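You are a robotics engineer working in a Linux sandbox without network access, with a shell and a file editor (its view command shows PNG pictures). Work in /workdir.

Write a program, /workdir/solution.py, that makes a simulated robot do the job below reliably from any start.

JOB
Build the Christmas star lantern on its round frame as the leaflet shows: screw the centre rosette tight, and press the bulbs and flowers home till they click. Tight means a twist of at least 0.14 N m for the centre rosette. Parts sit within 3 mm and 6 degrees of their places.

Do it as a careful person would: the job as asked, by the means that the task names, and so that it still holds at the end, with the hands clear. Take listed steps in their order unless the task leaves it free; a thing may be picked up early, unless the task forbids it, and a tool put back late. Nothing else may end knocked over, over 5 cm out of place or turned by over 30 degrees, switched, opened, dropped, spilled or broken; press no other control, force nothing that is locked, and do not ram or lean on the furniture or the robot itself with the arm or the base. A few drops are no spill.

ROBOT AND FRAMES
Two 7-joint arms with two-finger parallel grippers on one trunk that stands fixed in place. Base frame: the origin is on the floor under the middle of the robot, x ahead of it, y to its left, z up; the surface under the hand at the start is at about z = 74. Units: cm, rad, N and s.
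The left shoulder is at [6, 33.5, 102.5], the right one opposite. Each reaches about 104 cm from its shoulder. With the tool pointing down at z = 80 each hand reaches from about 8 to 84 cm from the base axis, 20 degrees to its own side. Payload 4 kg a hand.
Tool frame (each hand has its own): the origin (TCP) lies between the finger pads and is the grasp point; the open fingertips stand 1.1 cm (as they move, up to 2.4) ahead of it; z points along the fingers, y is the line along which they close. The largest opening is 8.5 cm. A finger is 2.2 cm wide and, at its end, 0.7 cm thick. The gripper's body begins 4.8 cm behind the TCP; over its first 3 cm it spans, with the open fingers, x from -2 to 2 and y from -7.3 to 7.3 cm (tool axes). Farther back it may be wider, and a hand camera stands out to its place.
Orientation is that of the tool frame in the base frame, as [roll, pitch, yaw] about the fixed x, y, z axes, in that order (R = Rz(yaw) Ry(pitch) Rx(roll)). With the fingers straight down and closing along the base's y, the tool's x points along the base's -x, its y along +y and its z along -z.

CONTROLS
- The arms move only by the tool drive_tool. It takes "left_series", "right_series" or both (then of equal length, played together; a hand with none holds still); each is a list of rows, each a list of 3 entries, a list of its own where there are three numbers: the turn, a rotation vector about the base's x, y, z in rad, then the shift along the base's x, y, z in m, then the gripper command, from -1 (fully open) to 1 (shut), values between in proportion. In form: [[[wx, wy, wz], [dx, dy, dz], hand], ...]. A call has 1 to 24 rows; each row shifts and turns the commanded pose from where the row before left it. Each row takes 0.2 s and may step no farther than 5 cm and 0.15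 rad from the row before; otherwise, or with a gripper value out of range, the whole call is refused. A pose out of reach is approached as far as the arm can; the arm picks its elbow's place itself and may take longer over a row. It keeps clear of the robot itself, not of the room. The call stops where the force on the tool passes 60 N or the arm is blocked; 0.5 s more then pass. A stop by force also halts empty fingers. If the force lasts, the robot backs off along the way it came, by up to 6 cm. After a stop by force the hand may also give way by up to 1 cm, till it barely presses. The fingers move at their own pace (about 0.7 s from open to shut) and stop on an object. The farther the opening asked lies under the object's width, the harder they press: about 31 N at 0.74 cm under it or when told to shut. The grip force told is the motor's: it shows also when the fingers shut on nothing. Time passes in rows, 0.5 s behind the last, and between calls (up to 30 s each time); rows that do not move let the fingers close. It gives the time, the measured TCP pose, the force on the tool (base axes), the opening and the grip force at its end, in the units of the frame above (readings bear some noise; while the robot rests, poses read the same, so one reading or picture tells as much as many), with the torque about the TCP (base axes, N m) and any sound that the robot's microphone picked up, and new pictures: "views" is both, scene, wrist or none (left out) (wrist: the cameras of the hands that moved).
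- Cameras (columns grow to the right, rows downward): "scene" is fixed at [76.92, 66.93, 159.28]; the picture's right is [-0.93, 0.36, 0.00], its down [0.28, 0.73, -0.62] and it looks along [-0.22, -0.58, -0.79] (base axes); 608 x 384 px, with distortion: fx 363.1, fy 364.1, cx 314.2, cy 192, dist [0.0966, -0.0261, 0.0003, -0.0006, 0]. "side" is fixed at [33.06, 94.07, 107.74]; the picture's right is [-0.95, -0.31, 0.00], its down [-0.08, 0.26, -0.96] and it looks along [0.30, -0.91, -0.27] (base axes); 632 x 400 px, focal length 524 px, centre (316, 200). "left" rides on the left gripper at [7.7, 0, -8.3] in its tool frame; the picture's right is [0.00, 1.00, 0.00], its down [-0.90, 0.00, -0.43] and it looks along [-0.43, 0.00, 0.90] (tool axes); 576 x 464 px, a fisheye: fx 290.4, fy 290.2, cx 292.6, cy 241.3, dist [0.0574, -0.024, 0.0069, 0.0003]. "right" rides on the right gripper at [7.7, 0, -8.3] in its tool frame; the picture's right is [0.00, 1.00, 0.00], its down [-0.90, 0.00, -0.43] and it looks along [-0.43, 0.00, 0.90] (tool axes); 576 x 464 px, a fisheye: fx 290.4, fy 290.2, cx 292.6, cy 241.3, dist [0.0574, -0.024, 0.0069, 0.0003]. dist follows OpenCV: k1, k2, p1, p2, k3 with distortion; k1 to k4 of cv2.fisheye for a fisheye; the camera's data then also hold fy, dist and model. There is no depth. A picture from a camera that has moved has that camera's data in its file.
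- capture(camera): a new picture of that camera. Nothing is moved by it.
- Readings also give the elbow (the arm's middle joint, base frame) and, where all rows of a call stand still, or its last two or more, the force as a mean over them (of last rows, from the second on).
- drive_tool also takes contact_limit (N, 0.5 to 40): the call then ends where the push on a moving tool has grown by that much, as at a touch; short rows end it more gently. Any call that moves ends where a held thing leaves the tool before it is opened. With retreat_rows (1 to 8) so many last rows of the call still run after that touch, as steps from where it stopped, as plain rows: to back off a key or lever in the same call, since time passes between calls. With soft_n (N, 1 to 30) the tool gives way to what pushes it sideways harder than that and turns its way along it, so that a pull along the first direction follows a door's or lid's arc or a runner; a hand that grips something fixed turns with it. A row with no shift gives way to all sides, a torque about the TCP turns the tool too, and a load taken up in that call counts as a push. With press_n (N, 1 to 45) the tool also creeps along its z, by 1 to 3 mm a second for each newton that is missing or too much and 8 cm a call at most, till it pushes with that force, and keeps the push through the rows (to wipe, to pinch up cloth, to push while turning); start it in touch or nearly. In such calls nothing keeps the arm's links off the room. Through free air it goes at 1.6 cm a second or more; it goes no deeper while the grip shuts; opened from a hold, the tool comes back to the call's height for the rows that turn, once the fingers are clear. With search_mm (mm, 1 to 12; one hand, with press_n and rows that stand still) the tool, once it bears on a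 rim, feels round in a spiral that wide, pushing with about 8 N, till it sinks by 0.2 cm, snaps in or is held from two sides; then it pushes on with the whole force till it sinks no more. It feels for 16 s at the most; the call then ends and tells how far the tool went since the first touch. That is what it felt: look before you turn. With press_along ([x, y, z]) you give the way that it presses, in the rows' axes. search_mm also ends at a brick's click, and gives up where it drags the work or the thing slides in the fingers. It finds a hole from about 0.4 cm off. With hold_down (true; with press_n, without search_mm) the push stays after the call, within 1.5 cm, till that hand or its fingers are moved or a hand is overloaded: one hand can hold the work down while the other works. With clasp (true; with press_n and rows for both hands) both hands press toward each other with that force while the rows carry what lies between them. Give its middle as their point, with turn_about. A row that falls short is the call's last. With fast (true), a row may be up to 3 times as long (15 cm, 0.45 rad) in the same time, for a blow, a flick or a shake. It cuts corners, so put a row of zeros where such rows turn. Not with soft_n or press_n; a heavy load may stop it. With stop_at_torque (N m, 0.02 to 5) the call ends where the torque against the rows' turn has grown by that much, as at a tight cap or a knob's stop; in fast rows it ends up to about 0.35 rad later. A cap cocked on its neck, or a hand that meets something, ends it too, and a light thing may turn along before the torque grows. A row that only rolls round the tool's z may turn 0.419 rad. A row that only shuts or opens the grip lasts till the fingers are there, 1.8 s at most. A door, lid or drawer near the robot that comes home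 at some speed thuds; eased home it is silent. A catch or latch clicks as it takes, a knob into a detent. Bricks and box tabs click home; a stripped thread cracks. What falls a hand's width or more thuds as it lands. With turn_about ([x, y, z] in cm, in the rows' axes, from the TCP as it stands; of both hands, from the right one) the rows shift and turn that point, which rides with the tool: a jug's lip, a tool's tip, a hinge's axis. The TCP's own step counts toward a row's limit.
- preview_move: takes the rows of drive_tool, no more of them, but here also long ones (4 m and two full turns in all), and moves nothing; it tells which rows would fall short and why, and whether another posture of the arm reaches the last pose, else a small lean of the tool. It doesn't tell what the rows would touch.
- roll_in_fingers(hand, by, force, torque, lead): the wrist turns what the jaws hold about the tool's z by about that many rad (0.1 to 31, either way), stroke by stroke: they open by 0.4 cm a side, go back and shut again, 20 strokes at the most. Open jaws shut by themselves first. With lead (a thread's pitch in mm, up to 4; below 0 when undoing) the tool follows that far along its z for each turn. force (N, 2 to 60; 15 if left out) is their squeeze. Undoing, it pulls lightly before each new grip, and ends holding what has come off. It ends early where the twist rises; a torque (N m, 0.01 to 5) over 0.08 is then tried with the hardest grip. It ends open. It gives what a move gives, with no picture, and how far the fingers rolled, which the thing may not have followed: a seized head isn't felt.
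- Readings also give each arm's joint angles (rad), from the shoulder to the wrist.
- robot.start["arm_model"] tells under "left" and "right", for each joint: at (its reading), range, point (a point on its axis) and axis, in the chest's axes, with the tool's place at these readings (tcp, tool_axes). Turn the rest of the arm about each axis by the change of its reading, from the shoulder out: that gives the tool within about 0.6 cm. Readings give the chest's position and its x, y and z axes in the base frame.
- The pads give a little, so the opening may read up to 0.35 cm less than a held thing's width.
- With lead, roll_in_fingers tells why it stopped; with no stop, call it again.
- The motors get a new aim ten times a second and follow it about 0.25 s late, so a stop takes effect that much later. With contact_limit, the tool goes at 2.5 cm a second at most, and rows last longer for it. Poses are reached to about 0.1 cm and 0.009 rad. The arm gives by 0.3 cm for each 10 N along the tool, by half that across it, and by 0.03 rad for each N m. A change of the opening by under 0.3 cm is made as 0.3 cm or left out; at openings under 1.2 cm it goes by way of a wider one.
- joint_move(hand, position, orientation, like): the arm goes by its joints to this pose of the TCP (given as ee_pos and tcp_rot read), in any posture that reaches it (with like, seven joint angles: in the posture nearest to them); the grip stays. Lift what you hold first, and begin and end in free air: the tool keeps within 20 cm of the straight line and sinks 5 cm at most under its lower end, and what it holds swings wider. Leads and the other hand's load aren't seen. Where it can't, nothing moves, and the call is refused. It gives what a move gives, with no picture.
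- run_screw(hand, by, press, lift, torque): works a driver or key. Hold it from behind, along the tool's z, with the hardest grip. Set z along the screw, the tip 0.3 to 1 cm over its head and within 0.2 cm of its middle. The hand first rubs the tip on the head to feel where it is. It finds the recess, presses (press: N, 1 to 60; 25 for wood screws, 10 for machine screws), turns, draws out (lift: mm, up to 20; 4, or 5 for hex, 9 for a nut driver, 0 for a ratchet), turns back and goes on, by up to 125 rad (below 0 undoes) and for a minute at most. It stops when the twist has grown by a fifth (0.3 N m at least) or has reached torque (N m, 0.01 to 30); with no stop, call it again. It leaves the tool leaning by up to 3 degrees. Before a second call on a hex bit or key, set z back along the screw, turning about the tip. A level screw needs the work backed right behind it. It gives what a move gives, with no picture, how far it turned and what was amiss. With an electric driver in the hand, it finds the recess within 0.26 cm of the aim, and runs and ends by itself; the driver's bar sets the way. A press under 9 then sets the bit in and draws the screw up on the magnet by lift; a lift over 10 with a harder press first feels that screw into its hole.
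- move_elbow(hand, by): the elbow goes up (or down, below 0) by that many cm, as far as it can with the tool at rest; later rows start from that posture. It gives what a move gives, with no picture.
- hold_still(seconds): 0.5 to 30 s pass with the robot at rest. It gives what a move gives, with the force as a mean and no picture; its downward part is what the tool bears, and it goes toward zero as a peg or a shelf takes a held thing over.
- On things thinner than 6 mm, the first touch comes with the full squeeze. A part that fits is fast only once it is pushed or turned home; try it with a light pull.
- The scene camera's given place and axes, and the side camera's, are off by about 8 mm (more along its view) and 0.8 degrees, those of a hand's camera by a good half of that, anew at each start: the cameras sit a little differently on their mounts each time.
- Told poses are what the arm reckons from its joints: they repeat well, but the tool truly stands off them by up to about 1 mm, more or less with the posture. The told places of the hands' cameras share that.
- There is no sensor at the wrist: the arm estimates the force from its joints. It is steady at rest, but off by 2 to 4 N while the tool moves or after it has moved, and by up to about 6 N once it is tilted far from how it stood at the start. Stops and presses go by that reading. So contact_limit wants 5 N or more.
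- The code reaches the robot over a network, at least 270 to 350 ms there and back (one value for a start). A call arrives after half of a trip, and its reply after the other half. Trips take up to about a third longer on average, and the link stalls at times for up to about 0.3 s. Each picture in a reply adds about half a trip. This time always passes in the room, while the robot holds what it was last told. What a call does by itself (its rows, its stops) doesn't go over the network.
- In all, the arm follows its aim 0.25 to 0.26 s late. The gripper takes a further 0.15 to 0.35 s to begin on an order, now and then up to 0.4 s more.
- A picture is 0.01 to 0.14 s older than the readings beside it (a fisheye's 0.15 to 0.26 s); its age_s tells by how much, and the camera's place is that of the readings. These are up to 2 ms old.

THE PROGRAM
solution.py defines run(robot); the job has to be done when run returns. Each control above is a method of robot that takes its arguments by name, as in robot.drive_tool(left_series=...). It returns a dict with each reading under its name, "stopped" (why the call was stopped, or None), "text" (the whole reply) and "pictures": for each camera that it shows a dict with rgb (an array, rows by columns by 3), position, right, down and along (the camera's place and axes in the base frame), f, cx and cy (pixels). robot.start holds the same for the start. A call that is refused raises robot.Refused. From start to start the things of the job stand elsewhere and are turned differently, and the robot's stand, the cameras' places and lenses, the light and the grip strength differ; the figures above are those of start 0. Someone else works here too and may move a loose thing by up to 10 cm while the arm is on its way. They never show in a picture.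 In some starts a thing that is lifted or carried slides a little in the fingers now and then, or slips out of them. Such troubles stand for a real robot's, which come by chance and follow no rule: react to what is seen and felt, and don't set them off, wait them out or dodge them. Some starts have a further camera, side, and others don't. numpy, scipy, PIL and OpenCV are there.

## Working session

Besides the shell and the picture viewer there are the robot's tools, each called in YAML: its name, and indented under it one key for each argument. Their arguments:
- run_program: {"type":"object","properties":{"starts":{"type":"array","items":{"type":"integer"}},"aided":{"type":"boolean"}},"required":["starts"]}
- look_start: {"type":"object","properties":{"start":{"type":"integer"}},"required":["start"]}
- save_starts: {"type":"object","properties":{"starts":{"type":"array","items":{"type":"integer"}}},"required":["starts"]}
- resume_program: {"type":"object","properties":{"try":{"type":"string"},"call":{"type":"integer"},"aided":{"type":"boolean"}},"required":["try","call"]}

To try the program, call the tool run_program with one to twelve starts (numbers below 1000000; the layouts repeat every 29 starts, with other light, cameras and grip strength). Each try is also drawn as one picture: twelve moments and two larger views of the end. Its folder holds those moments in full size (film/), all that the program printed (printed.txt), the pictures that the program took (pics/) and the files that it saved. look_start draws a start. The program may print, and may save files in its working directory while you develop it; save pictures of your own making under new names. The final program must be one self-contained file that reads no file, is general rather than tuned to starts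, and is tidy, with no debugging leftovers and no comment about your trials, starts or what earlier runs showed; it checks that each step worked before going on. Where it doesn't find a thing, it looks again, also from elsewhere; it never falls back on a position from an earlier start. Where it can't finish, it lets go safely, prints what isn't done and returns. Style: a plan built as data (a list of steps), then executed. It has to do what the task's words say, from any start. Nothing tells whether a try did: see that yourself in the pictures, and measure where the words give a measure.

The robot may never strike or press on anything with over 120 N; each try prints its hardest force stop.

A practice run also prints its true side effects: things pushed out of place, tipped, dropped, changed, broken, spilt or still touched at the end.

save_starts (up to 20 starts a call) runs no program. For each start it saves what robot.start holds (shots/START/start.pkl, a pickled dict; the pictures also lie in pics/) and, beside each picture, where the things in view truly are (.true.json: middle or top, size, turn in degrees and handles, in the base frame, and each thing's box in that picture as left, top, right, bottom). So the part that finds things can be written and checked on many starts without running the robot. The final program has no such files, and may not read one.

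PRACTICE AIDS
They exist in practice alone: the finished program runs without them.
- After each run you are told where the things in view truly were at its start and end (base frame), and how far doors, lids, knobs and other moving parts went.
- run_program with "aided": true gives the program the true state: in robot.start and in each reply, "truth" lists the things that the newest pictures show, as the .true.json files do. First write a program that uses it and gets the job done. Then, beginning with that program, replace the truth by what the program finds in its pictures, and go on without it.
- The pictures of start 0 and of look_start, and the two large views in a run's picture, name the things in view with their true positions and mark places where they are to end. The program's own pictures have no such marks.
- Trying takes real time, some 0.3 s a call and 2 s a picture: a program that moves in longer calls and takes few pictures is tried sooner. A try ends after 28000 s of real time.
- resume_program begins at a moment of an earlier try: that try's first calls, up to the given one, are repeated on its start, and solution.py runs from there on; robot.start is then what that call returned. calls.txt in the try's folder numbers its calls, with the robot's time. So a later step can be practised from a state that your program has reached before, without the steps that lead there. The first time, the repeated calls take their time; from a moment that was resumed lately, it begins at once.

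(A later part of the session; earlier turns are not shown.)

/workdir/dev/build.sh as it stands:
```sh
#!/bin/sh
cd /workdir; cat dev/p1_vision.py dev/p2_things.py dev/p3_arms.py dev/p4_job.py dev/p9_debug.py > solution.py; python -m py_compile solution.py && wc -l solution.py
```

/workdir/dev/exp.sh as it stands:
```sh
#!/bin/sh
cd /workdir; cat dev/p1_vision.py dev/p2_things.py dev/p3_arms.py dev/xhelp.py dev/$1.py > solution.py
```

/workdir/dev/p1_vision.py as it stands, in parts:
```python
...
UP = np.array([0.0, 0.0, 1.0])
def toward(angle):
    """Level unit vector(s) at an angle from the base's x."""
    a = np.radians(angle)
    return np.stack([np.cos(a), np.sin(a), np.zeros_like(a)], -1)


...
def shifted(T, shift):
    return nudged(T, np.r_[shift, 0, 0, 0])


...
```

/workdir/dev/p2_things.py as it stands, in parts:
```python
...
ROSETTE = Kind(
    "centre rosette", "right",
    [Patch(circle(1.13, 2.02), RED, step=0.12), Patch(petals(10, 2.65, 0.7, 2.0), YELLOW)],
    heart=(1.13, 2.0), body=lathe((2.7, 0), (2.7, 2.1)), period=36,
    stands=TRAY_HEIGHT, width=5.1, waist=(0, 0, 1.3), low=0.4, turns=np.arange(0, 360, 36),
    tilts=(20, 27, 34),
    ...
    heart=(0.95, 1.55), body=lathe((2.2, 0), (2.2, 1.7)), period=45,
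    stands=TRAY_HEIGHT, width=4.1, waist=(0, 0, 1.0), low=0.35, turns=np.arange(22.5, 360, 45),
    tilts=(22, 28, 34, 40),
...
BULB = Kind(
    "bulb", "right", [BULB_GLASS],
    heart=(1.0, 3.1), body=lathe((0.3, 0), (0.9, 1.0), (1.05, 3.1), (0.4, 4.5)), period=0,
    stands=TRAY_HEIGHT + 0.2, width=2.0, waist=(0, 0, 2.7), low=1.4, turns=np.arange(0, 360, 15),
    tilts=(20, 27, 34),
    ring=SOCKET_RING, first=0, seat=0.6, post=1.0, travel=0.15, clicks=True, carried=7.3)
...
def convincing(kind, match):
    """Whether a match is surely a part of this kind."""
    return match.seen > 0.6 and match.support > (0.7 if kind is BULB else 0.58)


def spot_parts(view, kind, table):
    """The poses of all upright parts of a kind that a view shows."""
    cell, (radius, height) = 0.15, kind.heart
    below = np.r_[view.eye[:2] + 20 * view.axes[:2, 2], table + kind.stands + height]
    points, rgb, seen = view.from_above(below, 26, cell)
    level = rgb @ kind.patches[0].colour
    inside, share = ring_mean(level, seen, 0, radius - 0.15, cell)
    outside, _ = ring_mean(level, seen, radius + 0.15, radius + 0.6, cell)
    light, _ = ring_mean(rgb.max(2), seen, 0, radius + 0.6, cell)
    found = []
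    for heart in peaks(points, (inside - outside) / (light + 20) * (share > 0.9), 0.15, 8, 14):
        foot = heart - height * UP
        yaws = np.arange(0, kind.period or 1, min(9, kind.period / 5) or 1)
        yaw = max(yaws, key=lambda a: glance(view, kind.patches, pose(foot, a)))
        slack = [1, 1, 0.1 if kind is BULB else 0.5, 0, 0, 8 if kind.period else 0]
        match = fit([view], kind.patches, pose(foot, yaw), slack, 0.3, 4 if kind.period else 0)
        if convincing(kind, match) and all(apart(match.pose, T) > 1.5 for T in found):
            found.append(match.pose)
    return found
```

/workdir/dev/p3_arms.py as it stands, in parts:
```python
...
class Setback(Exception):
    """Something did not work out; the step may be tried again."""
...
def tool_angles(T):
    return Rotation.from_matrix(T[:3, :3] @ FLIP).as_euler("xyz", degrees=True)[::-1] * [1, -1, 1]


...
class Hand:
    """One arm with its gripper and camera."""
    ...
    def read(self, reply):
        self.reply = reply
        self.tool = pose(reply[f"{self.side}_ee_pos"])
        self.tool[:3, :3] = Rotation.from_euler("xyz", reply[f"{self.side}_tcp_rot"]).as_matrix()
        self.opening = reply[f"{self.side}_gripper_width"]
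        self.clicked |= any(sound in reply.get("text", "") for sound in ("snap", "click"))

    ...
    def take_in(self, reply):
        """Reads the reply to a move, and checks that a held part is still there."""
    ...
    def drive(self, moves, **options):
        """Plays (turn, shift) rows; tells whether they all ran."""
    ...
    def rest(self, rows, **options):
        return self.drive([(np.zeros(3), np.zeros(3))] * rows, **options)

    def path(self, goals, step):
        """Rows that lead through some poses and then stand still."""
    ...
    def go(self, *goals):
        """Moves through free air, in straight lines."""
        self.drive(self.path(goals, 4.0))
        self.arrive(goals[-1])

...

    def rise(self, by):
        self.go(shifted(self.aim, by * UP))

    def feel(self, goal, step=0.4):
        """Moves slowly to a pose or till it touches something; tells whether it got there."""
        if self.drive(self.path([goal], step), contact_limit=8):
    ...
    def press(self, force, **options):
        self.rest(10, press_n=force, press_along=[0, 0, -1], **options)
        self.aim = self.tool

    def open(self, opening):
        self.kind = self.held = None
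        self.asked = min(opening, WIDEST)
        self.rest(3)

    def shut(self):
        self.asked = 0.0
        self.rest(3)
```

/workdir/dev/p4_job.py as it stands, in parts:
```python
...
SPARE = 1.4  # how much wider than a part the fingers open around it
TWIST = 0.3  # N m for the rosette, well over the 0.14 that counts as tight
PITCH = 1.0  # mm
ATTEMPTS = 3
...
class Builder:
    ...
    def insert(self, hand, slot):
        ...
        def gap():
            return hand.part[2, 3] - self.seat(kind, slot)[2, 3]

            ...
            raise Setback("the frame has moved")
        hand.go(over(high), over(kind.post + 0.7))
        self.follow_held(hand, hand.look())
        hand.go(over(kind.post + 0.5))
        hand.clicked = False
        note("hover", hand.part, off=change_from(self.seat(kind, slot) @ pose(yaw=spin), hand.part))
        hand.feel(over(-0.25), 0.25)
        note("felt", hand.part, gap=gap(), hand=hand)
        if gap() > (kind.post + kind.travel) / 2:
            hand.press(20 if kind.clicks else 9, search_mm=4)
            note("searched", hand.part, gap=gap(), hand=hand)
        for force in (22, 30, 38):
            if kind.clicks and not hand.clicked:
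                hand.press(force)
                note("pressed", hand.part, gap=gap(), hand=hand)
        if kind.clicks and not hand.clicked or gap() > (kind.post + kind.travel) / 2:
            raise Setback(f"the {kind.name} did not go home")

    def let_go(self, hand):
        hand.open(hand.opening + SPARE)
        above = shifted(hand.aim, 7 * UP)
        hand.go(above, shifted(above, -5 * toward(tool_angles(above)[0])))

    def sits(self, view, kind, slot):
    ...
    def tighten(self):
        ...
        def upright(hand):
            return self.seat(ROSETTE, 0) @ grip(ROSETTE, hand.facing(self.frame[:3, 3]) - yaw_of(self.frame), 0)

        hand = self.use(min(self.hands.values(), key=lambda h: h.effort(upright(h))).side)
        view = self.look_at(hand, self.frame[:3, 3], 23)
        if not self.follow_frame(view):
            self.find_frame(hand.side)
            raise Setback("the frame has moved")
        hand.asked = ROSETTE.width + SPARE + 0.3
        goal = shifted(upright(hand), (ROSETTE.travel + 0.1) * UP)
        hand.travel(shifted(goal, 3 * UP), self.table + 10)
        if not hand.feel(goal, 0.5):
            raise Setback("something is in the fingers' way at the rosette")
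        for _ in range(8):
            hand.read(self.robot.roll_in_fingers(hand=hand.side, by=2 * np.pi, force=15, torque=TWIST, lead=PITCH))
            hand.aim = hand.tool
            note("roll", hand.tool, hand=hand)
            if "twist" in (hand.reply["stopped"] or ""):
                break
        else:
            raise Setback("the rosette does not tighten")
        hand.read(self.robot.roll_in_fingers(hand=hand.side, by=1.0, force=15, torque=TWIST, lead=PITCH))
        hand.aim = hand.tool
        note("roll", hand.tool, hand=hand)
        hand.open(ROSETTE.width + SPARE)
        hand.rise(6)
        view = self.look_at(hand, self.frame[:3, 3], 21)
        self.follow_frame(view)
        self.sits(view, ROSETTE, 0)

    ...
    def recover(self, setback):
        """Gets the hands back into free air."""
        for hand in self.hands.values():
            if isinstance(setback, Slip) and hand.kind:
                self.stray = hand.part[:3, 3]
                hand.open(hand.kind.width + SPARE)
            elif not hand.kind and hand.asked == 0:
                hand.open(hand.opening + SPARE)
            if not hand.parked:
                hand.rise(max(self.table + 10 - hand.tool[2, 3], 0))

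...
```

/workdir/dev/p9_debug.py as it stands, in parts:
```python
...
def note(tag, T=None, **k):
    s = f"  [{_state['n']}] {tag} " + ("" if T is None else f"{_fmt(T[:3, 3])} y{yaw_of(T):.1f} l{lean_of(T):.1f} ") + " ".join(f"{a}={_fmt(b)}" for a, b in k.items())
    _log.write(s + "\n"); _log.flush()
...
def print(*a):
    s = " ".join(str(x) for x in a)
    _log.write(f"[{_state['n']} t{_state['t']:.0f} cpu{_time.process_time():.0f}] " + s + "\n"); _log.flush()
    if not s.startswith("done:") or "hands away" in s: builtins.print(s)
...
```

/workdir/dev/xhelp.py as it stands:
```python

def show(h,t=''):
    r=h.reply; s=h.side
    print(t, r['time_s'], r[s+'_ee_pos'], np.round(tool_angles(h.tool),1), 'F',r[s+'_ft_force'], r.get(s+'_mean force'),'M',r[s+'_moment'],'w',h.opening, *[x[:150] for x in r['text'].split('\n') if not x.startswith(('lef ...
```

resume_program:
  try: "015_start2"
  call: 181

```text
start 2: the program ran to its end; ended at 461 s after 13 calls; force stops 0; side effects: none; picture: runs/017_start2/film.png
truly, at the start (base frame, cm): round lantern frame middle [60.3, 9.7, 76.1], turned -92.0 degrees; star point middle [54.7, 49.0, 75.4], turned -92.0 degrees; star point middle [54.9, 40.6, 75.4], turned -89.0 degrees; star point middle [55.1, 32.1, 75.4], turned -86.0 degrees; star point middle [68.5, 45.2, 75.4], turned 88.0 degrees; star point middle [68.7, 36.6, 75.4], turned 91.0 degrees; lantern bulb middle [71.3, -14.8, 77.0], turned -94.0 degrees; shell flower middle [52.3, -14.7, 75.5], turned -94.0 degrees; lantern bulb middle [71.1, -19.3, 77.0], turned -94.0 degrees; shell flower middle [51.8, -22.7, 75.5], turned -94.0 degrees; lantern bulb middle [70.8, -23.8, 77.0], turned -94.0 degrees; shell flower middle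 [51.3, -30.7, 75.5], turned -94.0 degrees; lantern bulb middle [70.5, -28.3, 77.0], turned -94.0 degrees; shell flower middle [61.8, -15.3, 75.5], turned -94.0 degrees; lantern bulb middle [70.2, -32.8, 77.0], turned -94.0 degrees; shell flower middle [61.3, -23.3, 75.5], turned -94.0 degrees
truly, at the end (base frame, cm): round lantern frame middle [60.3, 9.6, 76.1], turned -96.0 degrees; star point middle [61.1, 2.1, 76.2], turned -168.0 degrees; star point middle [62.4, 16.8, 76.2], turned -24.0 degrees; star point middle [67.1, 8.9, 76.2], turned -95.0 degrees; star point middle [52.7, 5.8, 76.2], turned 121.0 degrees; star point middle [53.5, 14.8, 76.2], turned 49.0 degrees; lantern bulb middle [71.3, -14.8, 77.0], turned -94.0 degrees; shell flower middle [52.3, -14.7, 75.5], turned -94.0 degrees; lantern bulb middle [71.1, -19.3, 77.0], turned -94.0 degrees; shell flower middle [51.8, -22.7, 75.5], turned -94.0 degrees; lantern bulb middle [70.8, -23.8, 77.0], turned -94.0 degrees; shell flower middle [51.3, -30.7, 75.5], turned -94.0 degrees; lantern bulb middle [70.5, -28.3, 77.0], turned -94.0 degrees; shell flower middle [61.8, -15.3, 75.5], turned -94.0 degrees; lantern bulb middle [70.2, -32.8, 77.0], turned -94.0 degrees; shell flower middle [68.7, 15.1, 76.4], turned -38.0 degrees
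 439.8 [68.19, 14.57, 78.53] [51.9 22.   0.2] F [-0.7, -0.9, 4.9] None M [-0.14, 0.08, -0.03] w 4.28
0 441.2 [68.19, 14.57, 78.52] [51.9 22.1  0.2] F [-1.3, -1.3, 6.0] [-1.18, -1.35, 5.96] M [-0.18, 0.08, -0.03] w 4.28
1 442.6 [68.19, 14.57, 78.52] [51.9 22.1  0.1] F [-2.4, -2.3, 8.3] [-2.38, -2.29, 8.32] M [-0.2, 0.08, -0.03] w 4.28
2 443.9 [68.18, 14.57, 78.51] [51.9 22.2  0. ] F [-3.0, -2.8, 9.5] [-3.0, -2.85, 9.44] M [-0.2, 0.14, -0.01] w 4.28
3 445.3 [68.18, 14.57, 78.51] [52.  22.3 -0. ] F [-4.2, -3.9, 11.7] [-4.2, -3.82, 11.75] M [-0.19, 0.16, 0.0] w 4.28
4 446.7 [68.18, 14.57, 78.51] [52.  22.4 -0. ] F [-4.9, -4.4, 12.9] [-4.85, -4.34, 12.91] M [-0.2, 0.16, -0.04] w 4.28
5 448.1 [68.18, 14.57, 78.5] [52.  22.4 -0. ] F [-6.0, -5.2, 15.1] [-6.0, -5.26, 15.04] M [-0.2, 0.19, -0.01] w 4.28
6 449.5 [68.18, 14.57, 78.5] [52.  22.5 -0. ] F [-6.6, -5.7, 16.2] [-6.67, -5.75, 16.23] M [-0.2, 0.18, -0.01] w 4.28
0 450.9 [68.19, 14.58, 78.51] [52.  22.4  0. ] F [-4.5, -3.8, 11.8] [-4.44, -3.97, 11.85] M [-0.2, 0.13, -0.04] w 4.28
1 452.2 [68.19, 14.58, 78.52] [51.9 22.3  0. ] F [-2.1, -2.2, 7.2] [-2.17, -2.1, 7.35] M [-0.12, 0.07, -0.04] w 4.28
2 453.6 [68.19, 14.58, 78.53] [51.9 22.2  0.1] F [-0.1, -0.6, 4.4] [-0.17, -0.61, 4.26] M [-0.08, 0.05, -0.02] w 4.28
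limit 457.2 [68.19, 14.58, 78.5] [52.  22.5  0. ] F [-7.6, -6.6, 19.0] None M [-0.19, 0.19, -0.01] w 4.28
rest 458.6 [68.19, 14.58, 78.49] [52.  22.5  0. ] F [-7.5, -6.5, 18.6] [-7.59, -6.49, 18.8] M [-0.19, 0.19, 0.0] w 4.28
open 460.8 [68.25, 14.58, 78.44] [52.  22.6 -0. ] F [0.7, -0.4, -1.2] [0.24, -0.22, 0.32] M [0.06, 0.1, -0.06] w 5.75
```

```bash
cd /workdir; cat > dev/e8.py <<'EOF'
def run(robot):
    h = Hand(robot, 'right'); h.asked = 0
    show(h)
    for f in (10,14,18,22,26,30):
        h.rest(8,press_n=f,press_along=[0,0,-1],soft_n=3); show(h,f)
        if h.clicked: break
    h.rest(3); show(h,'rest')
    h.open(5.7); show(h,'open')
    h.rest(3); show(h,'rest')
    h.drive([(np.zeros(3),np.array([0,0,0.035]))]*2+[(np.zeros(3),np.zeros(3))]); show(h,'up7')
EOF
dev/exp.sh e8
```

```text
(no output)
```

resume_program:
  try: "015_start2"
  call: 181

```text
start 2: the program ran to its end; ended at 456 s after 8 calls; force stops 0; side effects: none; picture: runs/018_start2/film.png
truly, at the start (base frame, cm): round lantern frame middle [60.3, 9.7, 76.1], turned -92.0 degrees; star point middle [54.7, 49.0, 75.4], turned -92.0 degrees; star point middle [54.9, 40.6, 75.4], turned -89.0 degrees; star point middle [55.1, 32.1, 75.4], turned -86.0 degrees; star point middle [68.5, 45.2, 75.4], turned 88.0 degrees; star point middle [68.7, 36.6, 75.4], turned 91.0 degrees; lantern bulb middle [71.3, -14.8, 77.0], turned -94.0 degrees; shell flower middle [52.3, -14.7, 75.5], turned -94.0 degrees; lantern bulb middle [71.1, -19.3, 77.0], turned -94.0 degrees; shell flower middle [51.8, -22.7, 75.5], turned -94.0 degrees; lantern bulb middle [70.8, -23.8, 77.0], turned -94.0 degrees; shell flower middle [51.3, -30.7, 75.5], turned -94.0 degrees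; lantern bulb middle [70.5, -28.3, 77.0], turned -94.0 degrees; shell flower middle [61.8, -15.3, 75.5], turned -94.0 degrees; lantern bulb middle [70.2, -32.8, 77.0], turned -94.0 degrees; shell flower middle [61.3, -23.3, 75.5], turned -94.0 degrees
truly, at the end (base frame, cm): round lantern frame middle [60.3, 9.6, 76.1], turned -96.0 degrees; star point middle [61.1, 2.1, 76.2], turned -168.0 degrees; star point middle [62.4, 16.8, 76.2], turned -24.0 degrees; star point middle [67.1, 8.9, 76.2], turned -95.0 degrees; star point middle [52.7, 5.7, 76.2], turned 121.0 degrees; star point middle [53.5, 14.8, 76.2], turned 49.0 degrees; lantern bulb middle [71.3, -14.8, 77.0], turned -94.0 degrees; shell flower middle [52.3, -14.7, 75.5], turned -94.0 degrees; lantern bulb middle [71.1, -19.3, 77.0], turned -94.0 degrees; shell flower middle [51.8, -22.7, 75.5], turned -94.0 degrees; lantern bulb middle [70.8, -23.8, 77.0], turned -94.0 degrees; shell flower middle [51.3, -30.7, 75.5], turned -94.0 degrees; lantern bulb middle [70.5, -28.3, 77.0], turned -94.0 degrees; shell flower middle [61.8, -15.3, 75.5], turned -94.0 degrees; lantern bulb middle [70.2, -32.8, 77.0], turned -94.0 degrees; shell flower middle [68.7, 15.1, 76.3], turned -38.0 degrees
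 439.8 [68.19, 14.57, 78.53] [51.9 22.   0.2] F [-0.7, -0.9, 4.9] None M [-0.14, 0.08, -0.03] w 4.28
10 442.2 [68.18, 14.56, 78.51] [51.9 22.4 -0. ] F [-2.6, -2.3, 9.3] [-2.48, -2.2, 8.56] M [-0.08, 0.0, -0.09] w 4.28
14 444.5 [68.17, 14.56, 78.5] [52.  22.9 -0.1] F [-1.7, -1.9, 12.6] [-2.99, -2.56, 12.45] M [0.01, 0.07, -0.04] w 4.28
18 446.9 [68.15, 14.54, 78.48] [52.  23.3 -0.1] F [-1.2, -0.9, 17.5] [-2.56, -2.22, 16.65] M [-0.06, 0.08, -0.02] w 4.28
22 449.3 [68.12, 14.53, 78.38] [52.  23.6 -0.3] F [-3.5, -2.6, 21.7] [-3.14, -2.36, 20.27] M [-0.04, -0.09, -0.04] w 4.28 heard: snap
rest 450.7 [68.12, 14.53, 78.38] [52.  23.6 -0.3] F [-3.5, -2.5, 21.6] [-3.42, -2.53, 21.69] M [-0.05, -0.08, -0.05] w 4.28
open 452.9 [68.12, 14.53, 78.38] [52.  23.6 -0.3] F [-0.6, -0.2, 0.9] [-0.67, -0.16, 0.88] M [-0.1, -0.02, -0.02] w 5.75
rest 454.3 [68.12, 14.53, 78.39] [52.  23.6 -0.3] F [-0.6, -0.3, 0.8] [-0.66, -0.22, 0.8] M [-0.08, -0.06, -0.03] w 5.75
up7 455.7 [67.6, 14.24, 83.24] [51.9 22.2 -0.1] F [1.1, 0.8, -1.4] None M [-0.07, 0.09, -0.06] w 5.75
```

```bash
cd /workdir; cat > dev/e9.py <<'EOF'
def run(robot):
    h = Hand(robot, 'left')
    show(h)
    h.read(robot.roll_in_fingers(hand='left', by=2*np.pi, force=15, lead=1.0)); show(h,'roll')
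    print(h.reply['left_joint angles'], [x for x in h.reply['text'].split('\n') if 'allow' in x])
    h.asked=h.opening; h.aim=h.tool
    h.shut(); show(h,'shut')
    h.rest(6,press_n=15,soft_n=3); show(h,'press')
    for k in range(3):
        h.drive([(np.array([0,0,-np.radians(0.7)]),np.zeros(3))]*20,press_n=15,stop_at_torque=0.3); show(h,'turn')
        h.rest(3); show(h,'rest')
        if k==1: break
    h.open(6.7); show(h,'open')
    h.drive([(np.zeros(3),np.array([0,0,0.035]))]*2+[(np.zeros(3),np.zeros(3))]); show(h,'up7')
EOF
dev/exp.sh e9
```

```text
(no output)
```

resume_program:
  try: "015_start2"
  call: 155

```text
start 2: the program ran to its end; ended at 401 s after 9 calls; force stops 0; side effects: none; picture: runs/019_start2/film.png
truly, at the start (base frame, cm): round lantern frame middle [60.3, 9.7, 76.1], turned -92.0 degrees; star point middle [54.7, 49.0, 75.4], turned -92.0 degrees; star point middle [54.9, 40.6, 75.4], turned -89.0 degrees; star point middle [55.1, 32.1, 75.4], turned -86.0 degrees; star point middle [68.5, 45.2, 75.4], turned 88.0 degrees; star point middle [68.7, 36.6, 75.4], turned 91.0 degrees; lantern bulb middle [71.3, -14.8, 77.0], turned -94.0 degrees; shell flower middle [52.3, -14.7, 75.5], turned -94.0 degrees; lantern bulb middle [71.1, -19.3, 77.0], turned -94.0 degrees; shell flower middle [51.8, -22.7, 75.5], turned -94.0 degrees; lantern bulb middle [70.8, -23.8, 77.0], turned -94.0 degrees; shell flower middle [51.3, -30.7, 75.5], turned -94.0 degrees; lantern bulb middle [70.5, -28.3, 77.0], turned -94.0 degrees; shell flower middle [61.8, -15.3, 75.5], turned -94.0 degrees; lantern bulb middle [70.2, -32.8, 77.0], turned -94.0 degrees; shell flower middle [61.3, -23.3, 75.5], turned -94.0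 degrees
truly, at the end (base frame, cm): round lantern frame middle [60.3, 9.6, 76.1], turned -92.0 degrees; star point middle [61.5, 2.2, 76.2], turned -164.0 degrees; star point middle [62.0, 16.9, 76.2], turned -20.0 degrees; star point middle [67.1, 9.4, 76.2], turned -91.0 degrees; star point middle [53.0, 5.3, 76.2], turned 124.0 degrees; star point middle [53.2, 14.4, 76.2], turned 52.0 degrees; lantern bulb middle [71.3, -14.8, 77.0], turned -94.0 degrees; shell flower middle [52.3, -14.7, 75.5], turned -94.0 degrees; lantern bulb middle [71.1, -19.3, 77.0], turned -94.0 degrees; shell flower middle [51.8, -22.7, 75.5], turned -94.0 degrees; lantern bulb middle [70.8, -23.8, 77.0], turned -94.0 degrees; shell flower middle [51.3, -30.7, 75.5], turned -94.0 degrees; lantern bulb middle [70.5, -28.3, 77.0], turned -94.0 degrees; shell flower middle [61.8, -15.3, 75.5], turned -94.0 degrees; lantern bulb middle [70.2, -32.8, 77.0], turned -94.0 degrees; shell flower middle [61.3, -23.3, 75.5], turned -94.0 degrees
 349.1 [59.32, 9.59, 80.1] [155.9  -0.5   0.4] F [0.3, 0.0, 0.3] [0.24, 0.13, 0.15] M [0.07, -0.02, 0.07] w 6.55 fingers rolled: 6.283 strokes: 3
roll 388.5 [59.29, 9.59, 80.04] [-143.6   -0.     0.4] F [-0.9, -0.4, 0.1] [-0.93, -0.51, 0.15] M [0.23, -0.04, 0.2] w 6.55 fingers rolled: 6.266 strokes: 3
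[0.141, 0.956, -0.539, 1.295, 0.511, 1.019, 1.749] []
shut 390.5 [59.29, 9.59, 80.05] [-143.5   -0.     0.4] F [-1.1, -0.4, 0.1] [-0.91, -0.52, 0.25] M [0.2, -0.04, 0.19] w 5.25
press 392.5 [59.29, 9.59, 80.05] [-143.5   -0.2    0.5] F [-2.7, -0.3, 13.5] [-4.15, 0.9, 12.88] M [0.36, 0.16, 0.24] w 5.25
turn 393.8 [59.29, 9.59, 80.04] [-143.7   -0.2    0.6] F [-1.5, -0.1, 0.6] None M [0.19, -0.14, 0.18] w 5.25 stopped in row 3 (left hand): the torque grew by the amount asked; the commanded pose is now the measured one
rest 395.2 [59.29, 9.59, 80.04] [-1.437e+02 -1.000e-01  6.000e-01] F [-1.4, -0.1, 0.2] [-1.4, -0.25, 0.1] M [0.19, -0.15, 0.19] w 5.25
turn 396.5 [59.29, 9.59, 80.04] [-143.8   -0.2    0.6] F [-0.8, -0.3, 0.6] None M [0.2, -0.07, 0.23] w 5.25 stopped in row 3 (left hand): the torque grew by the amount asked; the commanded pose is now the measured one
rest 397.9 [59.29, 9.59, 80.04] [-143.8   -0.2    0.6] F [-0.9, -0.3, 0.4] [-1.01, -0.24, 0.55] M [0.19, -0.07, 0.2] w 5.25
open 399.6 [59.29, 9.59, 80.05] [-143.8   -0.2    0.6] F [-0.9, -0.4, 0.5] [-0.92, -0.27, 0.48] M [0.23, -0.09, 0.17] w 6.75
up7 401.0 [59.33, 9.58, 87.05] [-143.8   -0.2    0.7] F [-0.6, -0.1, 0.3] None M [0.18, -0.1, 0.1] w 6.75
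```

```bash
cd /workdir; cat > dev/e9.py <<'EOF'
def run(robot):
    h = Hand(robot, 'left')
    h.read(robot.roll_in_fingers(hand='left', by=2*np.pi, force=15, lead=1.0, torque=0.07)); show(h,'roll')
    h.asked=h.opening; h.aim=h.tool
    Z3=np.zeros(3)
    def turn(d,n=1,**k):
        h.drive([(np.array([0,0,-np.radians(d)]),Z3)]*n+[(Z3,Z3)]*2,**k)
        print(d*n, np.round(tool_angles(h.tool)[0],2), 'Fz',h.reply['left_ft_force'][2],'Mz',h.reply['left_moment'][2],h.opening,h.reply['stopped'],[x for x in h.reply['text'].split('\n') if 'heard' in x])
    turn(-3); turn(1); turn(1); turn(1)
    h.shut(); show(h,'shut')
    h.rest(6,press_n=25,soft_n=3); show(h,'press')
    for k in range(10): turn(1)
    for k in range(8): turn(2)
    for k in range(4): turn(5)
    h.open(6.7); show(h,'open')
    h.drive([(np.zeros(3),np.array([0,0,0.035]))]*2+[(np.zeros(3),np.zeros(3))]); show(h,'up7')
EOF
dev/exp.sh e9
```

```text
(no output)
```

resume_program:
  try: "015_start2"
  call: 155

```text
start 2: the program ran to its end; ended at 433 s after 31 calls; force stops 0; side effects: none; picture: runs/020_start2/film.png
truly, at the start (base frame, cm): round lantern frame middle [60.3, 9.7, 76.1], turned -92.0 degrees; star point middle [54.7, 49.0, 75.4], turned -92.0 degrees; star point middle [54.9, 40.6, 75.4], turned -89.0 degrees; star point middle [55.1, 32.1, 75.4], turned -86.0 degrees; star point middle [68.5, 45.2, 75.4], turned 88.0 degrees; star point middle [68.7, 36.6, 75.4], turned 91.0 degrees; lantern bulb middle [71.3, -14.8, 77.0], turned -94.0 degrees; shell flower middle [52.3, -14.7, 75.5], turned -94.0 degrees; lantern bulb middle [71.1, -19.3, 77.0], turned -94.0 degrees; shell flower middle [51.8, -22.7, 75.5], turned -94.0 degrees;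 lantern bulb middle [70.8, -23.8, 77.0], turned -94.0 degrees; shell flower middle [51.3, -30.7, 75.5], turned -94.0 degrees; lantern bulb middle [70.5, -28.3, 77.0], turned -94.0 degrees; shell flower middle [61.8, -15.3, 75.5], turned -94.0 degrees; lantern bulb middle [70.2, -32.8, 77.0], turned -94.0 degrees; shell flower middle [61.3, -23.3, 75.5], turned -94.0 degrees
truly, at the end (base frame, cm): round lantern frame middle [60.3, 9.6, 76.1], turned -92.0 degrees; star point middle [61.5, 2.2, 76.2], turned -164.0 degrees; star point middle [62.0, 17.0, 76.2], turned -20.0 degrees; star point middle [67.1, 9.4, 76.2], turned -91.0 degrees; star point middle [53.0, 5.3, 76.2], turned 124.0 degrees; star point middle [53.2, 14.4, 76.2], turned 52.0 degrees; lantern bulb middle [71.3, -14.8, 77.0], turned -94.0 degrees; shell flower middle [52.3, -14.7, 75.5], turned -94.0 degrees; lantern bulb middle [71.1, -19.3, 77.0], turned -94.0 degrees; shell flower middle [51.8, -22.7, 75.5], turned -94.0 degrees; lantern bulb middle [70.8, -23.8, 77.0], turned -94.0 degrees; shell flower middle [51.3, -30.7, 75.5], turned -94.0 degrees; lantern bulb middle [70.5, -28.3, 77.0], turned -94.0 degrees; shell flower middle [61.8, -15.3, 75.5], turned -94.0 degrees; lantern bulb middle [70.2, -32.8, 77.0], turned -94.0 degrees; shell flower middle [61.3, -23.3, 75.5], turned -94.0 degrees
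roll 388.9 [59.28, 9.56, 80.02] [-1.247e+02  1.000e-01  0.000e+00] F [0.6, 0.1, -0.2] [0.62, 0.13, -0.42] M [0.13, 0.07, 0.14] w 6.55 fingers rolled: 5.637 strokes: 4 stopped: the twist at the wrist rose to the torque asked for
-3 -121.52 Fz 0.6 Mz 0.05 6.55 None []
1 -122.5 Fz 0.7 Mz 0.06 6.55 None []
1 -123.53 Fz -0.4 Mz 0.06 6.55 None []
1 -124.5 Fz -0.7 Mz 0.08 6.55 None []
shut 396.8 [59.28, 9.56, 80.02] [-1.245e+02  1.000e-01 -0.000e+00] F [-1.2, 0.1, -0.7] [-1.09, 0.0, -0.69] M [0.1, -0.18, 0.08] w 5.25
press 398.7 [59.29, 9.58, 79.83] [-124.3   -0.     0.6] F [-3.0, 2.5, 22.6] [-4.96, 3.05, 18.0] M [-0.05, -0.01, 0.19] w 5.25
1 -124.96 Fz 21.6 Mz 0.33 5.25 None []
1 -125.71 Fz 23.3 Mz 0.35 5.25 None []
1 -127.02 Fz 22.2 Mz 0.36 5.25 None []
1 -128.29 Fz 21.0 Mz 0.31 5.25 None []
1 -128.97 Fz 22.1 Mz 0.32 5.25 None []
1 -130.18 Fz 22.0 Mz 0.33 5.25 None []
1 -131.09 Fz 21.5 Mz 0.38 5.25 None []
1 -131.72 Fz 20.6 Mz 0.39 5.25 None []
1 -132.87 Fz 22.2 Mz 0.39 5.25 None []
1 -133.9 Fz 21.7 Mz 0.43 5.25 None []
2 -136.02 Fz 20.7 Mz 0.43 5.25 None []
2 -137.91 Fz 20.9 Mz 0.48 5.25 None []
2 -139.8 Fz 20.0 Mz 0.5 5.25 None []
2 -141.81 Fz 19.6 Mz 0.48 5.25 None []
2 -143.58 Fz 19.3 Mz 0.66 5.25 None []
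2 -145.19 Fz 17.7 Mz 0.63 5.28 None []
2 -147.48 Fz 18.4 Mz 0.6 5.28 None []
2 -149.2 Fz 16.9 Mz 0.63 5.28 None []
5 -154.53 Fz 13.8 Mz 0.57 5.25 None []
5 -160.03 Fz 15.0 Mz 0.27 5.15 None []
5 -163.69 Fz 12.4 Mz 1.01 5.12 None []
5 -168.39 Fz 9.4 Mz 1.1 5.2 None []
open 431.4 [59.36, 9.6, 79.1] [-1.684e+02 -4.000e-01  1.000e-01] F [-0.6, 0.4, -0.3] [-0.69, 0.38, -0.42] M [0.02, -0.17, 0.12] w 6.67
up7 432.8 [58.94, 9.74, 85.31] [-170.4    0.2    0. ] F [1.0, -0.6, -1.0] None M [0.14, 0.02, 0.09] w 6.67
```

```bash
cd /workdir; python - <<'EOF'
p='dev/p2_things.py'; s=open(p).read()
s=s.replace("width=5.1, waist=(0, 0, 1.3), low=0.4, turns=np.arange(0, 360, 36)","width=5.3, waist=(0, 0, 1.3), low=0.4, turns=np.arange(0, 360, 18)")
s=s.replace("width=4.1, waist=(0, 0, 1.0), low=0.35, turns=np.arange(22.5, 360, 45)","width=4.3, waist=(0, 0, 1.0), low=0.35, turns=np.arange(0, 360, 22.5)")
s=s.replace('''    return match.seen > 0.6 and match.support > (0.7 if kind is BULB else 0.58)
''','''    return match.seen > 0.6 and (match.support > (0.7 if kind is BULB else 0.58) or match.shares[0] > 0.85)
''')
s=s.replace("if convincing(kind, match) and all(apart","if convincing(kind, match) and match.shares[-1] > 0.5 and all(apart")
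open(p,'w').write(s)
p='dev/p3_arms.py'; s=open(p).read()
s=s.replace('''    def rise(self, by):
        self.go(shifted(self.aim, by * UP))
''','''    def rise(self, by):
        """Goes straight up. After a press the arm's aim lies deeper than the tool, so it is taken anew."""
        self.drive(self.path([shifted(self.aim, by * UP)], 3.0))
        self.aim = self.tool
''')
s=s.replace('''        self.rest(10, press_n=force, press_along=[0, 0, -1], **options)
''','''        """Pushes straight down."""
        self.rest(8, press_n=force, press_along=[0, 0, -1], **options)
''')
s=s.replace('''    def open(self, opening):''','''    def roll(self, torque, pitch):
        """Screws by up to a turn, stroke by stroke; tells whether the twist rose to the torque."""
        self.take_in(self.robot.roll_in_fingers(hand=self.side, by=2 * np.pi, force=15, torque=torque, lead=pitch))
        self.aim, self.asked = self.tool, self.opening
        return "twist" in (self.reply["stopped"] or "")

    def twist(self, torque, force):
        """Turns slowly clockwise while it pushes down; tells whether that met the torque."""
        self.drive([(np.radians(-1.5) * UP, np.zeros(3))] * 24, press_n=force, stop_at_torque=torque)
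        self.aim = self.tool
        return "torque" in (self.reply["stopped"] or "")

    def open(self, opening):''')
open(p,'w').write(s)
p='dev/p4_job.py'; s=open(p).read()
s=s.replace('''        if gap() > (kind.post + kind.travel) / 2:
            hand.press(20 if kind.clicks else 9, search_mm=4)
            note("searched", hand.part, gap=gap(), hand=hand)
        for force in (22, 30, 38):
            if kind.clicks and not hand.clicked:
                hand.press(force)
                note("pressed", hand.part, gap=gap(), hand=hand)
        if kind.clicks and not hand.clicked or gap() > (kind.post + kind.travel) / 2:
            raise Setback(f"the {kind.name} did not go home")
''','''        entered = (kind.post + kind.travel) / 2
        if gap() > entered:
            hand.press(9, search_mm=4)
            note("searched", hand.part, gap=gap(), hand=hand)
        if gap() > entered:
            raise Setback(f"the {kind.name} did not find its seat")
        for force in (18, 25, 32, 40):
            if kind.clicks and not hand.clicked:
                hand.press(force, soft_n=3)
                note("pressed", hand.part, gap=gap(), hand=hand)
        if kind.clicks and not hand.clicked:
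            raise Setback(f"the {kind.name} did not click")
''')
s=s.replace('''        above = shifted(hand.aim, 7 * UP)
        hand.go(above, shifted(above, -5 * toward(tool_angles(above)[0])))
''','''        back = -5 * toward(tool_angles(hand.tool)[0]) + 7 * UP
        behind = shifted(hand.tool, back)
        hand.rise(7)
        hand.go(behind)
''')
a=s.index("        for _ in range(8):\n            hand.read(self.robot.roll"); b=s.index("        hand.open(ROSETTE.width + SPARE)\n        hand.rise(6)")
s=s[:a]+'''        for _ in range(9):
            seated = hand.roll(SNUG, PITCH)
            note("roll", hand.tool, hand=hand)
            if seated:
                hand.shut()
                hand.press(HOLD, soft_n=3)
                a = hand.twist(TWIST, HOLD)
                note("twist", hand.tool, hand=hand, M=hand.reply[hand.side + "_moment"])
                if a and hand.twist(TWIST, HOLD):
                    note("twist", hand.tool, hand=hand, M=hand.reply[hand.side + "_moment"])
                    break
                hand.open(ROSETTE.width + SPARE)
        else:
            raise Setback("the rosette does not tighten")
'''+s[b:]
s=s.replace("TWIST = 0.3  # N m for the rosette, well over the 0.14 that counts as tight\n","SNUG = 0.07  # N m at which the rosette has come down, and the loose frame does not yet turn along\nTWIST = 0.3  # N m to which it is then tightened, well over the 0.14 that counts as tight\nHOLD = 14  # N with which the frame is held against the table meanwhile\n")
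s=s.replace("goal = shifted(upright(hand), (ROSETTE.travel + 0.1) * UP)","goal = shifted(upright(hand), 0.25 * UP)")
s=s.replace("hand.rise(max(self.table + 10 - hand.tool[2, 3], 0))","hand.rise(max(self.table + 11 - hand.tool[2, 3], 0))")
open(p,'w').write(s)
EOF
dev/build.sh
cat > dev/sum.sh <<'EOF'
#!/bin/sh
# short digest of the runs with the given number
for d in /workdir/runs/$1_*; do echo "== $d"; grep -v '^  \|done:' $d/log.txt | cut -c1-200; grep 'heard' $d/log.txt | grep -v snap | cut -c1-150; tail -1 $d/log.txt | cut -c1-100; done
EOF
chmod +x dev/sum.sh
```

```text
1114 solution.py
```

run_program:
  starts: [4,5]
  aided: true

```text
start 4: the program ran to its end; ended at 799 s after 400 calls; force stops 0; side effects: none; picture: runs/021_start4/film.png
truly, at the start (base frame, cm): round lantern frame middle [59.0, 10.5, 76.1], turned -89.0 degrees; star point middle [53.4, 52.8, 75.4], turned -96.0 degrees; star point middle [52.9, 44.4, 75.4], turned -93.0 degrees; star point middle [52.5, 35.9, 75.4], turned -90.0 degrees; star point middle [66.9, 48.0, 75.4], turned 84.0 degrees; star point middle [66.4, 39.3, 75.4], turned 87.0 degrees; lantern bulb middle [71.5, -11.8, 77.0], turned -92.0 degrees; shell flower middle [52.5, -12.1, 75.5], turned -92.0 degrees; lantern bulb middle [71.3, -16.3, 77.0], turned -92.0 degrees; shell flower middle [52.2, -20.1, 75.5], turned -92.0 degrees; lantern bulb middle [71.2, -20.8, 77.0], turned -92.0 degrees; shell flower middle [51.9, -28.1, 75.5], turned -92.0 degrees; lantern bulb middle [71.0, -25.3, 77.0], turned -92.0 degrees; shell flower middle [62.0, -12.4, 75.5], turned -92.0 degrees; lantern bulb middle [70.8, -29.8, 77.0], turned -92.0 degrees; shell flower middle [61.7, -20.4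, 75.5], turned -92.0 degrees
truly, at the end (base frame, cm): round lantern frame middle [59.1, 10.5, 76.1], turned -89.0 degrees; star point middle [60.8, 3.2, 76.2], turned -161.0 degrees; star point middle [52.0, 5.8, 76.2], turned 127.0 degrees; star point middle [65.9, 10.7, 76.2], turned -89.0 degrees; star point middle [51.8, 14.9, 76.2], turned 55.0 degrees; star point middle [60.4, 18.0, 76.2], turned -17.0 degrees; lantern bulb middle [60.1, 16.8, 78.2], turned -60.0 degrees; shell flower middle [47.4, 10.3, 76.3], turned -66.0 degrees; lantern bulb middle [64.7, 10.7, 78.2], turned -74.0 degrees; shell flower middle [55.0, 0.2, 76.3], turned -84.0 degrees; lantern bulb middle [52.9, 6.5, 78.2], turned -69.0 degrees; shell flower middle [67.0, 4.4, 76.3], turned -102.0 degrees; lantern bulb middle [60.3, 4.3, 78.2], turned -58.0 degrees; shell flower middle [66.7, 17.0, 76.3], turned -75.0 degrees; lantern bulb middle [52.7, 14.3, 78.2], turned -63.0 degrees; shell flower middle [54.6, 20.7, 76.3], turned -48.0 degrees
done: take the hands away

start 5: the program ran to its end; ended at 784 s after 401 calls; force stops 0; side effects: none; picture: runs/021_start5/film.png
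truly, at the start (base frame, cm): round lantern frame middle [63.7, 10.3, 76.1], turned -95.0 degrees; star point middle [58.4, 52.5, 75.4], turned -94.0 degrees; star point middle [58.3, 44.1, 75.4], turned -91.0 degrees; star point middle [58.1, 35.6, 75.4], turned -88.0 degrees; star point middle [72.0, 48.2, 75.4], turned 86.0 degrees; star point middle [71.9, 39.6, 75.4], turned 89.0 degrees; lantern bulb middle [76.4, -11.4, 77.0], turned -90.0 degrees; shell flower middle [57.4, -12.3, 75.5], turned -90.0 degrees; lantern bulb middle [76.4, -15.9, 77.0], turned -90.0 degrees; shell flower middle [57.3, -20.3, 75.5], turned -90.0 degrees; lantern bulb middle [76.3, -20.4, 77.0], turned -90.0 degrees; shell flower middle [57.3, -28.3, 75.5], turned -90.0 degrees; lantern bulb middle [76.3, -24.9, 77.0], turned -90.0 degrees; shell flower middle [66.9, -12.3, 75.5], turned -90.0 degrees; lantern bulb middle [76.3, -29.4, 77.0], turned -90.0 degrees; shell flower middle [66.8, -20.3, 75.5], turned -90.0 degrees
truly, at the end (base frame, cm): round lantern frame middle [63.7, 10.3, 76.1], turned -95.0 degrees; star point middle [64.6, 2.9, 76.2], turned -167.0 degrees; star point middle [65.8, 17.6, 76.2], turned -23.0 degrees; star point middle [70.5, 9.8, 76.2], turned -94.0 degrees; star point middle [56.2, 6.4, 76.2], turned 121.0 degrees; star point middle [56.9, 15.4, 76.2], turned 49.0 degrees; lantern bulb middle [65.3, 16.5, 78.2], turned -68.0 degrees; shell flower middle [52.0, 11.3, 76.3], turned -67.0 degrees; lantern bulb middle [69.3, 9.9, 78.2], turned -65.0 degrees; shell flower middle [58.6, 0.4, 76.3], turned -87.0 degrees; lantern bulb middle [57.1, 7.0, 78.2], turned -73.0 degrees; shell flower middle [71.0, 3.4, 76.3], turned -63.0 degrees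; lantern bulb middle [64.3, 4.0, 78.2], turned -62.0 degrees; shell flower middle [72.0, 16.0, 76.3], turned -81.0 degrees; lantern bulb middle [57.8, 14.7, 78.2], turned -40.0 degrees; shell flower middle [60.3, 20.9, 76.3], turned -50.0 degrees
done: take the hands away
```

```bash
cd /workdir; d=$(ls -d runs/* | tail -2 | head -1); sed -n '/set the rosette/,$p' $d/log.txt | grep -v 'spotted\|follow\|both\|heard heard\|\] stopped\|hover' | cut -c1-200 | sed -n '1,22p;/done: press flower 5/,$p'
```

```text
[151 t270 cpu8] done: set the rosette on its stud
  [159] roll [58.04 10.42 79.86] y155.9 l179.9 hand=F[-0.49, 0.82, -0.94] w6.56 [ 1.559e+02  1.000e-01 -1.000e-01] fingers rolled: 6.283 | strokes: 3
  [160] roll [58.06 10.43 79.85] y155.7 l179.8 hand=F[0.38, -0.48, 2.26] w6.56 [155.7  -0.2   0. ] fingers rolled: 6.283 | strokes: 3
  [161] roll [58.08 10.44 79.82] y155.6 l179.4 hand=F[-0.84, -0.24, -0.58] w6.56 [ 1.556e+02 -1.000e-01  6.000e-01] fingers rolled: 6.283 | strokes: 3
  [162] roll [58.06 10.45 79.84] y-124.2 l179.7 hand=F[-1.2, -0.09, 0.49] w6.56 [-124.2    0.2   -0.2] fingers rolled: 5.637 | strokes: 4 | stopped: the twist at the wrist rose to the torque asked for
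  [172] sits [57.99 10.5  77.22] y-0.7 l1.4 support=0.76 seen=1. shares=[1.   0.59] off=[ 0.03 -0.03  0.13 -0.74 -1.2  -2.01]
[172 t438 cpu8] done: screw the rosette tight
  [179] near [ 62.   -12.29  74.49] y20.2 l0.0 support=1. seen=1. shares=[1. 1.]
  [182] shut [ 62.02 -12.29  74.68] y20.2 l0.0 opening=4.24 off=[-0.06 -0.   -0.03 -0.14 -0.18  0.2 ] tilt=[20.24 22.   -0.  ]
  [186] held [61.65 13.5  79.94] y37.1 l0.1 support=0.92 seen=0.92 shares=[1.   0.74] moved=[-0.06  0.11 -0.09  0.   -0.   -0.06] opening=4.24
  [188] held [66.79 17.07 76.76] y37.5 l0.1 support=0.93 seen=0.94 shares=[1.   0.77] moved=[ 0.02 -0.01 -0.08  0.   -0.    0.42] opening=4.24
  [190] felt [66.8  17.2  75.48] y36.6 l0.2 gap=0. hand=F[1.0, -1.6, 3.0] w4.24 [36.4 22.2 -0.1] 
  [191] pressed [66.82 17.22 75.46] y36.5 l0.8 gap=-0.02 hand=F[-2.08, -4.24, 14.46] w4.24 [36.5 22.9 -0.3] 
  [192] pressed [66.82 17.2  75.35] y36.5 l1.6 gap=-0.14 hand=F[-1.75, -3.37, 22.36] w4.24 [36.5 23.7 -0.4] heard: snap
  [196] sits [66.8  17.16 75.31] y37.4 l0.6 support=0.99 seen=1. shares=[1.   0.98] off=[-0.01 -0.   -0.18 -0.41  0.46 -4.55]
[196 t478 cpu9] done: press flower 1 home
  [202] near [ 61.71 -20.27  74.51] y20.1 l0.0 support=0.98 seen=1. shares=[1.   0.97]
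  [205] shut [ 61.73 -20.27  74.68] y20.0 l0.0 opening=4.28 off=[-0.01  0.02  0.03  0.08 -0.01  0.11] tilt=[-2.48 22.    0.  ]
  [209] held [50.11 17.02 79.93] y64.4 l0.3 support=0.92 seen=0.97 shares=[1.   0.82] moved=[-0.08  0.03 -0.12  0.   -0.    0.51] opening=4.28
  [211] held [54.57 20.77 76.82] y64.0 l0.2 support=0.95 seen=0.97 shares=[1.   0.86] moved=[-0.03  0.02  0.    0.   -0.    0.09] opening=4.28
  [213] felt [54.62 20.87 75.47] y64.2 l0.0 gap=-0.01 hand=F[-0.6, -1.4, 5.2] w4.28 [41.1 22.   0.1] 
  [214] pressed [54.62 20.89 75.43] y64.0 l0.8 gap=-0.05 hand=F[-2.83, -3.49, 15.2] w4.28 [41.  22.8  0.2] 
[288 t622 cpu11] done: press flower 5 home
  [294] near [ 71.33 -16.17  74.92] y-0.0 l0.0 support=0.85 seen=1. shares=[0.85]
  [297] shut [ 71.32 -16.17  74.88] y-0.0 l0.0 opening=2. off=[ 0.01  0.02  0.03 -0.18  0.13 -0.33] tilt=[15. 20. -0.]
  [301] held [59.66  8.18 81.38] y16.1 l0.2 support=0.51 seen=0.66 shares=[0.34] moved=[-0.    0.41 -0.02 -0.    0.    0.  ] opening=2.
  [303] held [64.92 10.89 77.68] y16.1 l0.2 support=0.66 seen=0.72 shares=[0.47] moved=[ 0.13  0.11 -0.09 -0.    0.    0.  ] opening=2.
  [305] felt [64.76 10.74 76.18] y16.2 l0.3 gap=0.1 hand=F[0.1, -3.1, 3.9] w2.0 [31.  19.9 -0.5] 
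  [306] pressed [64.79 10.68 76.06] y16.1 l0.9 gap=-0.02 hand=F[-2.49, -4.26, 14.23] w1.96 [30.9 20.7 -0.4] heard: snap
  [310] sits [64.79 10.76 76.16] y1.0 l0.1 support=1. seen=1. shares=[1.] off=[-0.   -0.    0.07 -0.02 -0.08 -0.02]
[310 t657 cpu12] done: press bulb 1 home
  [316] near [ 71.45 -11.65  74.92] y-0.0 l0.0 support=0.93 seen=1. shares=[0.93]
  [319] shut [ 71.44 -11.65  74.88] y-0.0 l0.0 opening=2. off=[ 0.01  0.04 -0.03 -0.19 -0.05 -0.17] tilt=[15. 20. -0.]
  [323] held [55.68 12.95 81.26] y28.1 l0.4 support=0.76 seen=0.72 shares=[0.55] moved=[-0.01  0.07 -0.06 -0.    0.    0.  ] opening=1.96
  [325] held [60.08 16.94 77.76] y28.0 l0.2 support=0.76 seen=0.72 shares=[0.55] moved=[ 0.04  0.02 -0.05 -0.    0.    0.  ] opening=1.96
  [327] felt [60.1  16.92 75.87] y28.0 l0.2 gap=-0.21 hand=F[0.3, -1.9, 1.2] w1.96 [42.8 19.9 -0. ] 
  [328] pressed [60.13 16.94 75.57] y27.7 l0.4 gap=-0.51 hand=F[-1.99, -4.75, 13.55] w1.96 [42.5 20.2  0.1] heard: snap
  [332] sits [60.09 16.97 76.18] y73.0 l0.1 support=1. seen=1. shares=[1.] off=[-0.01  0.    0.09  0.05 -0.04 -0.05]
[332 t692 cpu13] done: press bulb 2 home
  [338] near [ 70.81 -29.61  74.92] y0.0 l0.0 support=0.83 seen=1. shares=[0.83]
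  [341] shut [ 70.81 -29.61  74.88] y0.0 l0.0 opening=2. off=[-0.03 -0.01 -0.04  0.02  0.    0.12] tilt=[ 0. 20. -0.]
  [345] held [48.38 10.66 81.42] y39.9 l0.3 support=0.67 seen=0.68 shares=[0.45] moved=[ 0.18  0.05 -0.05  0.    0.    0.  ] opening=1.96
  [347] held [52.86 14.6  77.77] y39.9 l0.2 support=0.46 seen=0.76 shares=[0.35] moved=[ 0.05  0.28 -0.05 -0.    0.   -0.  ] opening=1.96
  [349] felt [52.79 14.37 76.17] y40.0 l0.3 gap=0.09 hand=F[0.1, -0.5, 4.1] w1.96 [40.2 19.8 -0.2] 
  [350] pressed [52.78 14.36 76.04] y40.0 l0.4 gap=-0.05 hand=F[-1.27, -2.47, 15.14] w1.96 [40.1 20.4 -0. ] heard: snap
  [354] sits [52.78 14.41 76.16] y145.0 l0.1 support=1. seen=1. shares=[1.] off=[ 0.01  0.01  0.08 -0.05  0.02 -0.  ]
[354 t727 cpu13] done: press bulb 3 home
  [360] near [ 71.08 -20.62  74.92] y-0.0 l0.0 support=0.83 seen=1. shares=[0.83]
  [363] shut [ 71.07 -20.62  74.88] y-0.0 l0.0 opening=2. off=[ 0.   -0.03  0.02 -0.03  0.23 -0.09] tilt=[15. 20. -0.]
  [367] held [48.24  3.12 81.35] y22.1 l0.4 support=0.68 seen=0.72 shares=[0.49] moved=[ 0.16  0.03 -0.06 -0.    0.    0.  ] opening=2.
  [369] held [53.14  6.58 77.74] y22.0 l0.2 support=0.62 seen=0.7 shares=[0.43] moved=[ 0.19  0.02 -0.08 -0.    0.    0.  ] opening=2.
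  [371] felt [52.94  6.61 76.18] y22.0 l0.2 gap=0.1 hand=F[-0.7, -2.6, 7.0] w2.0 [36.9 19.9 -0.1] 
  [372] pressed [52.94  6.63 76.05] y21.9 l0.5 gap=-0.04 hand=F[-2.06, -3.6, 15.17] w2.0 [36.8 20.3  0.2] heard: snap
  [376] sits [52.94  6.64 76.17] y-142.9 l0.1 support=1. seen=1. shares=[1.] off=[-0.    0.02  0.08  0.04 -0.08  0.03]
[376 t761 cpu14] done: press bulb 4 home
  [382] near [ 70.9  -25.08  74.92] y-0.0 l0.0 support=0.83 seen=1. shares=[0.83]
  [385] shut [ 70.9  -25.08  74.88] y-0.0 l0.0 opening=2. off=[ 0.   -0.04 -0.02  0.09  0.12 -0.08] tilt=[ 0. 20. -0.]
  [389] held [55.53  1.13 81.26] y34.3 l0.2 support=0.66 seen=0.72 shares=[0.47] moved=[ 0.21  0.   -0.04  0.    0.    0.  ] opening=2.
  [391] held [60.56  4.44 77.71] y34.3 l0.2 support=0.64 seen=0.78 shares=[0.5] moved=[ 0.16  0.12 -0.08 -0.    0.    0.  ] opening=2.
  [393] felt [60.39  4.41 76.16] y33.8 l0.2 gap=0.07 hand=F[-0.4, -1.3, 2.4] w2.0 [33.7 20.1  0. ] 
  [394] pressed [60.35  4.36 76.06] y33.9 l0.7 gap=-0.02 hand=F[-2.82, -2.72, 14.7] w2.0 [33.8 20.6 -0. ] heard: snap
  [398] sits [60.39  4.42 76.15] y-71.0 l0.1 support=0.93 seen=1. shares=[0.93] off=[-0.01  0.02  0.06 -0.05  0.03 -0.  ]
[398 t794 cpu14] done: press bulb 5 home
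[400 t799 cpu14] done: take the hands away
```

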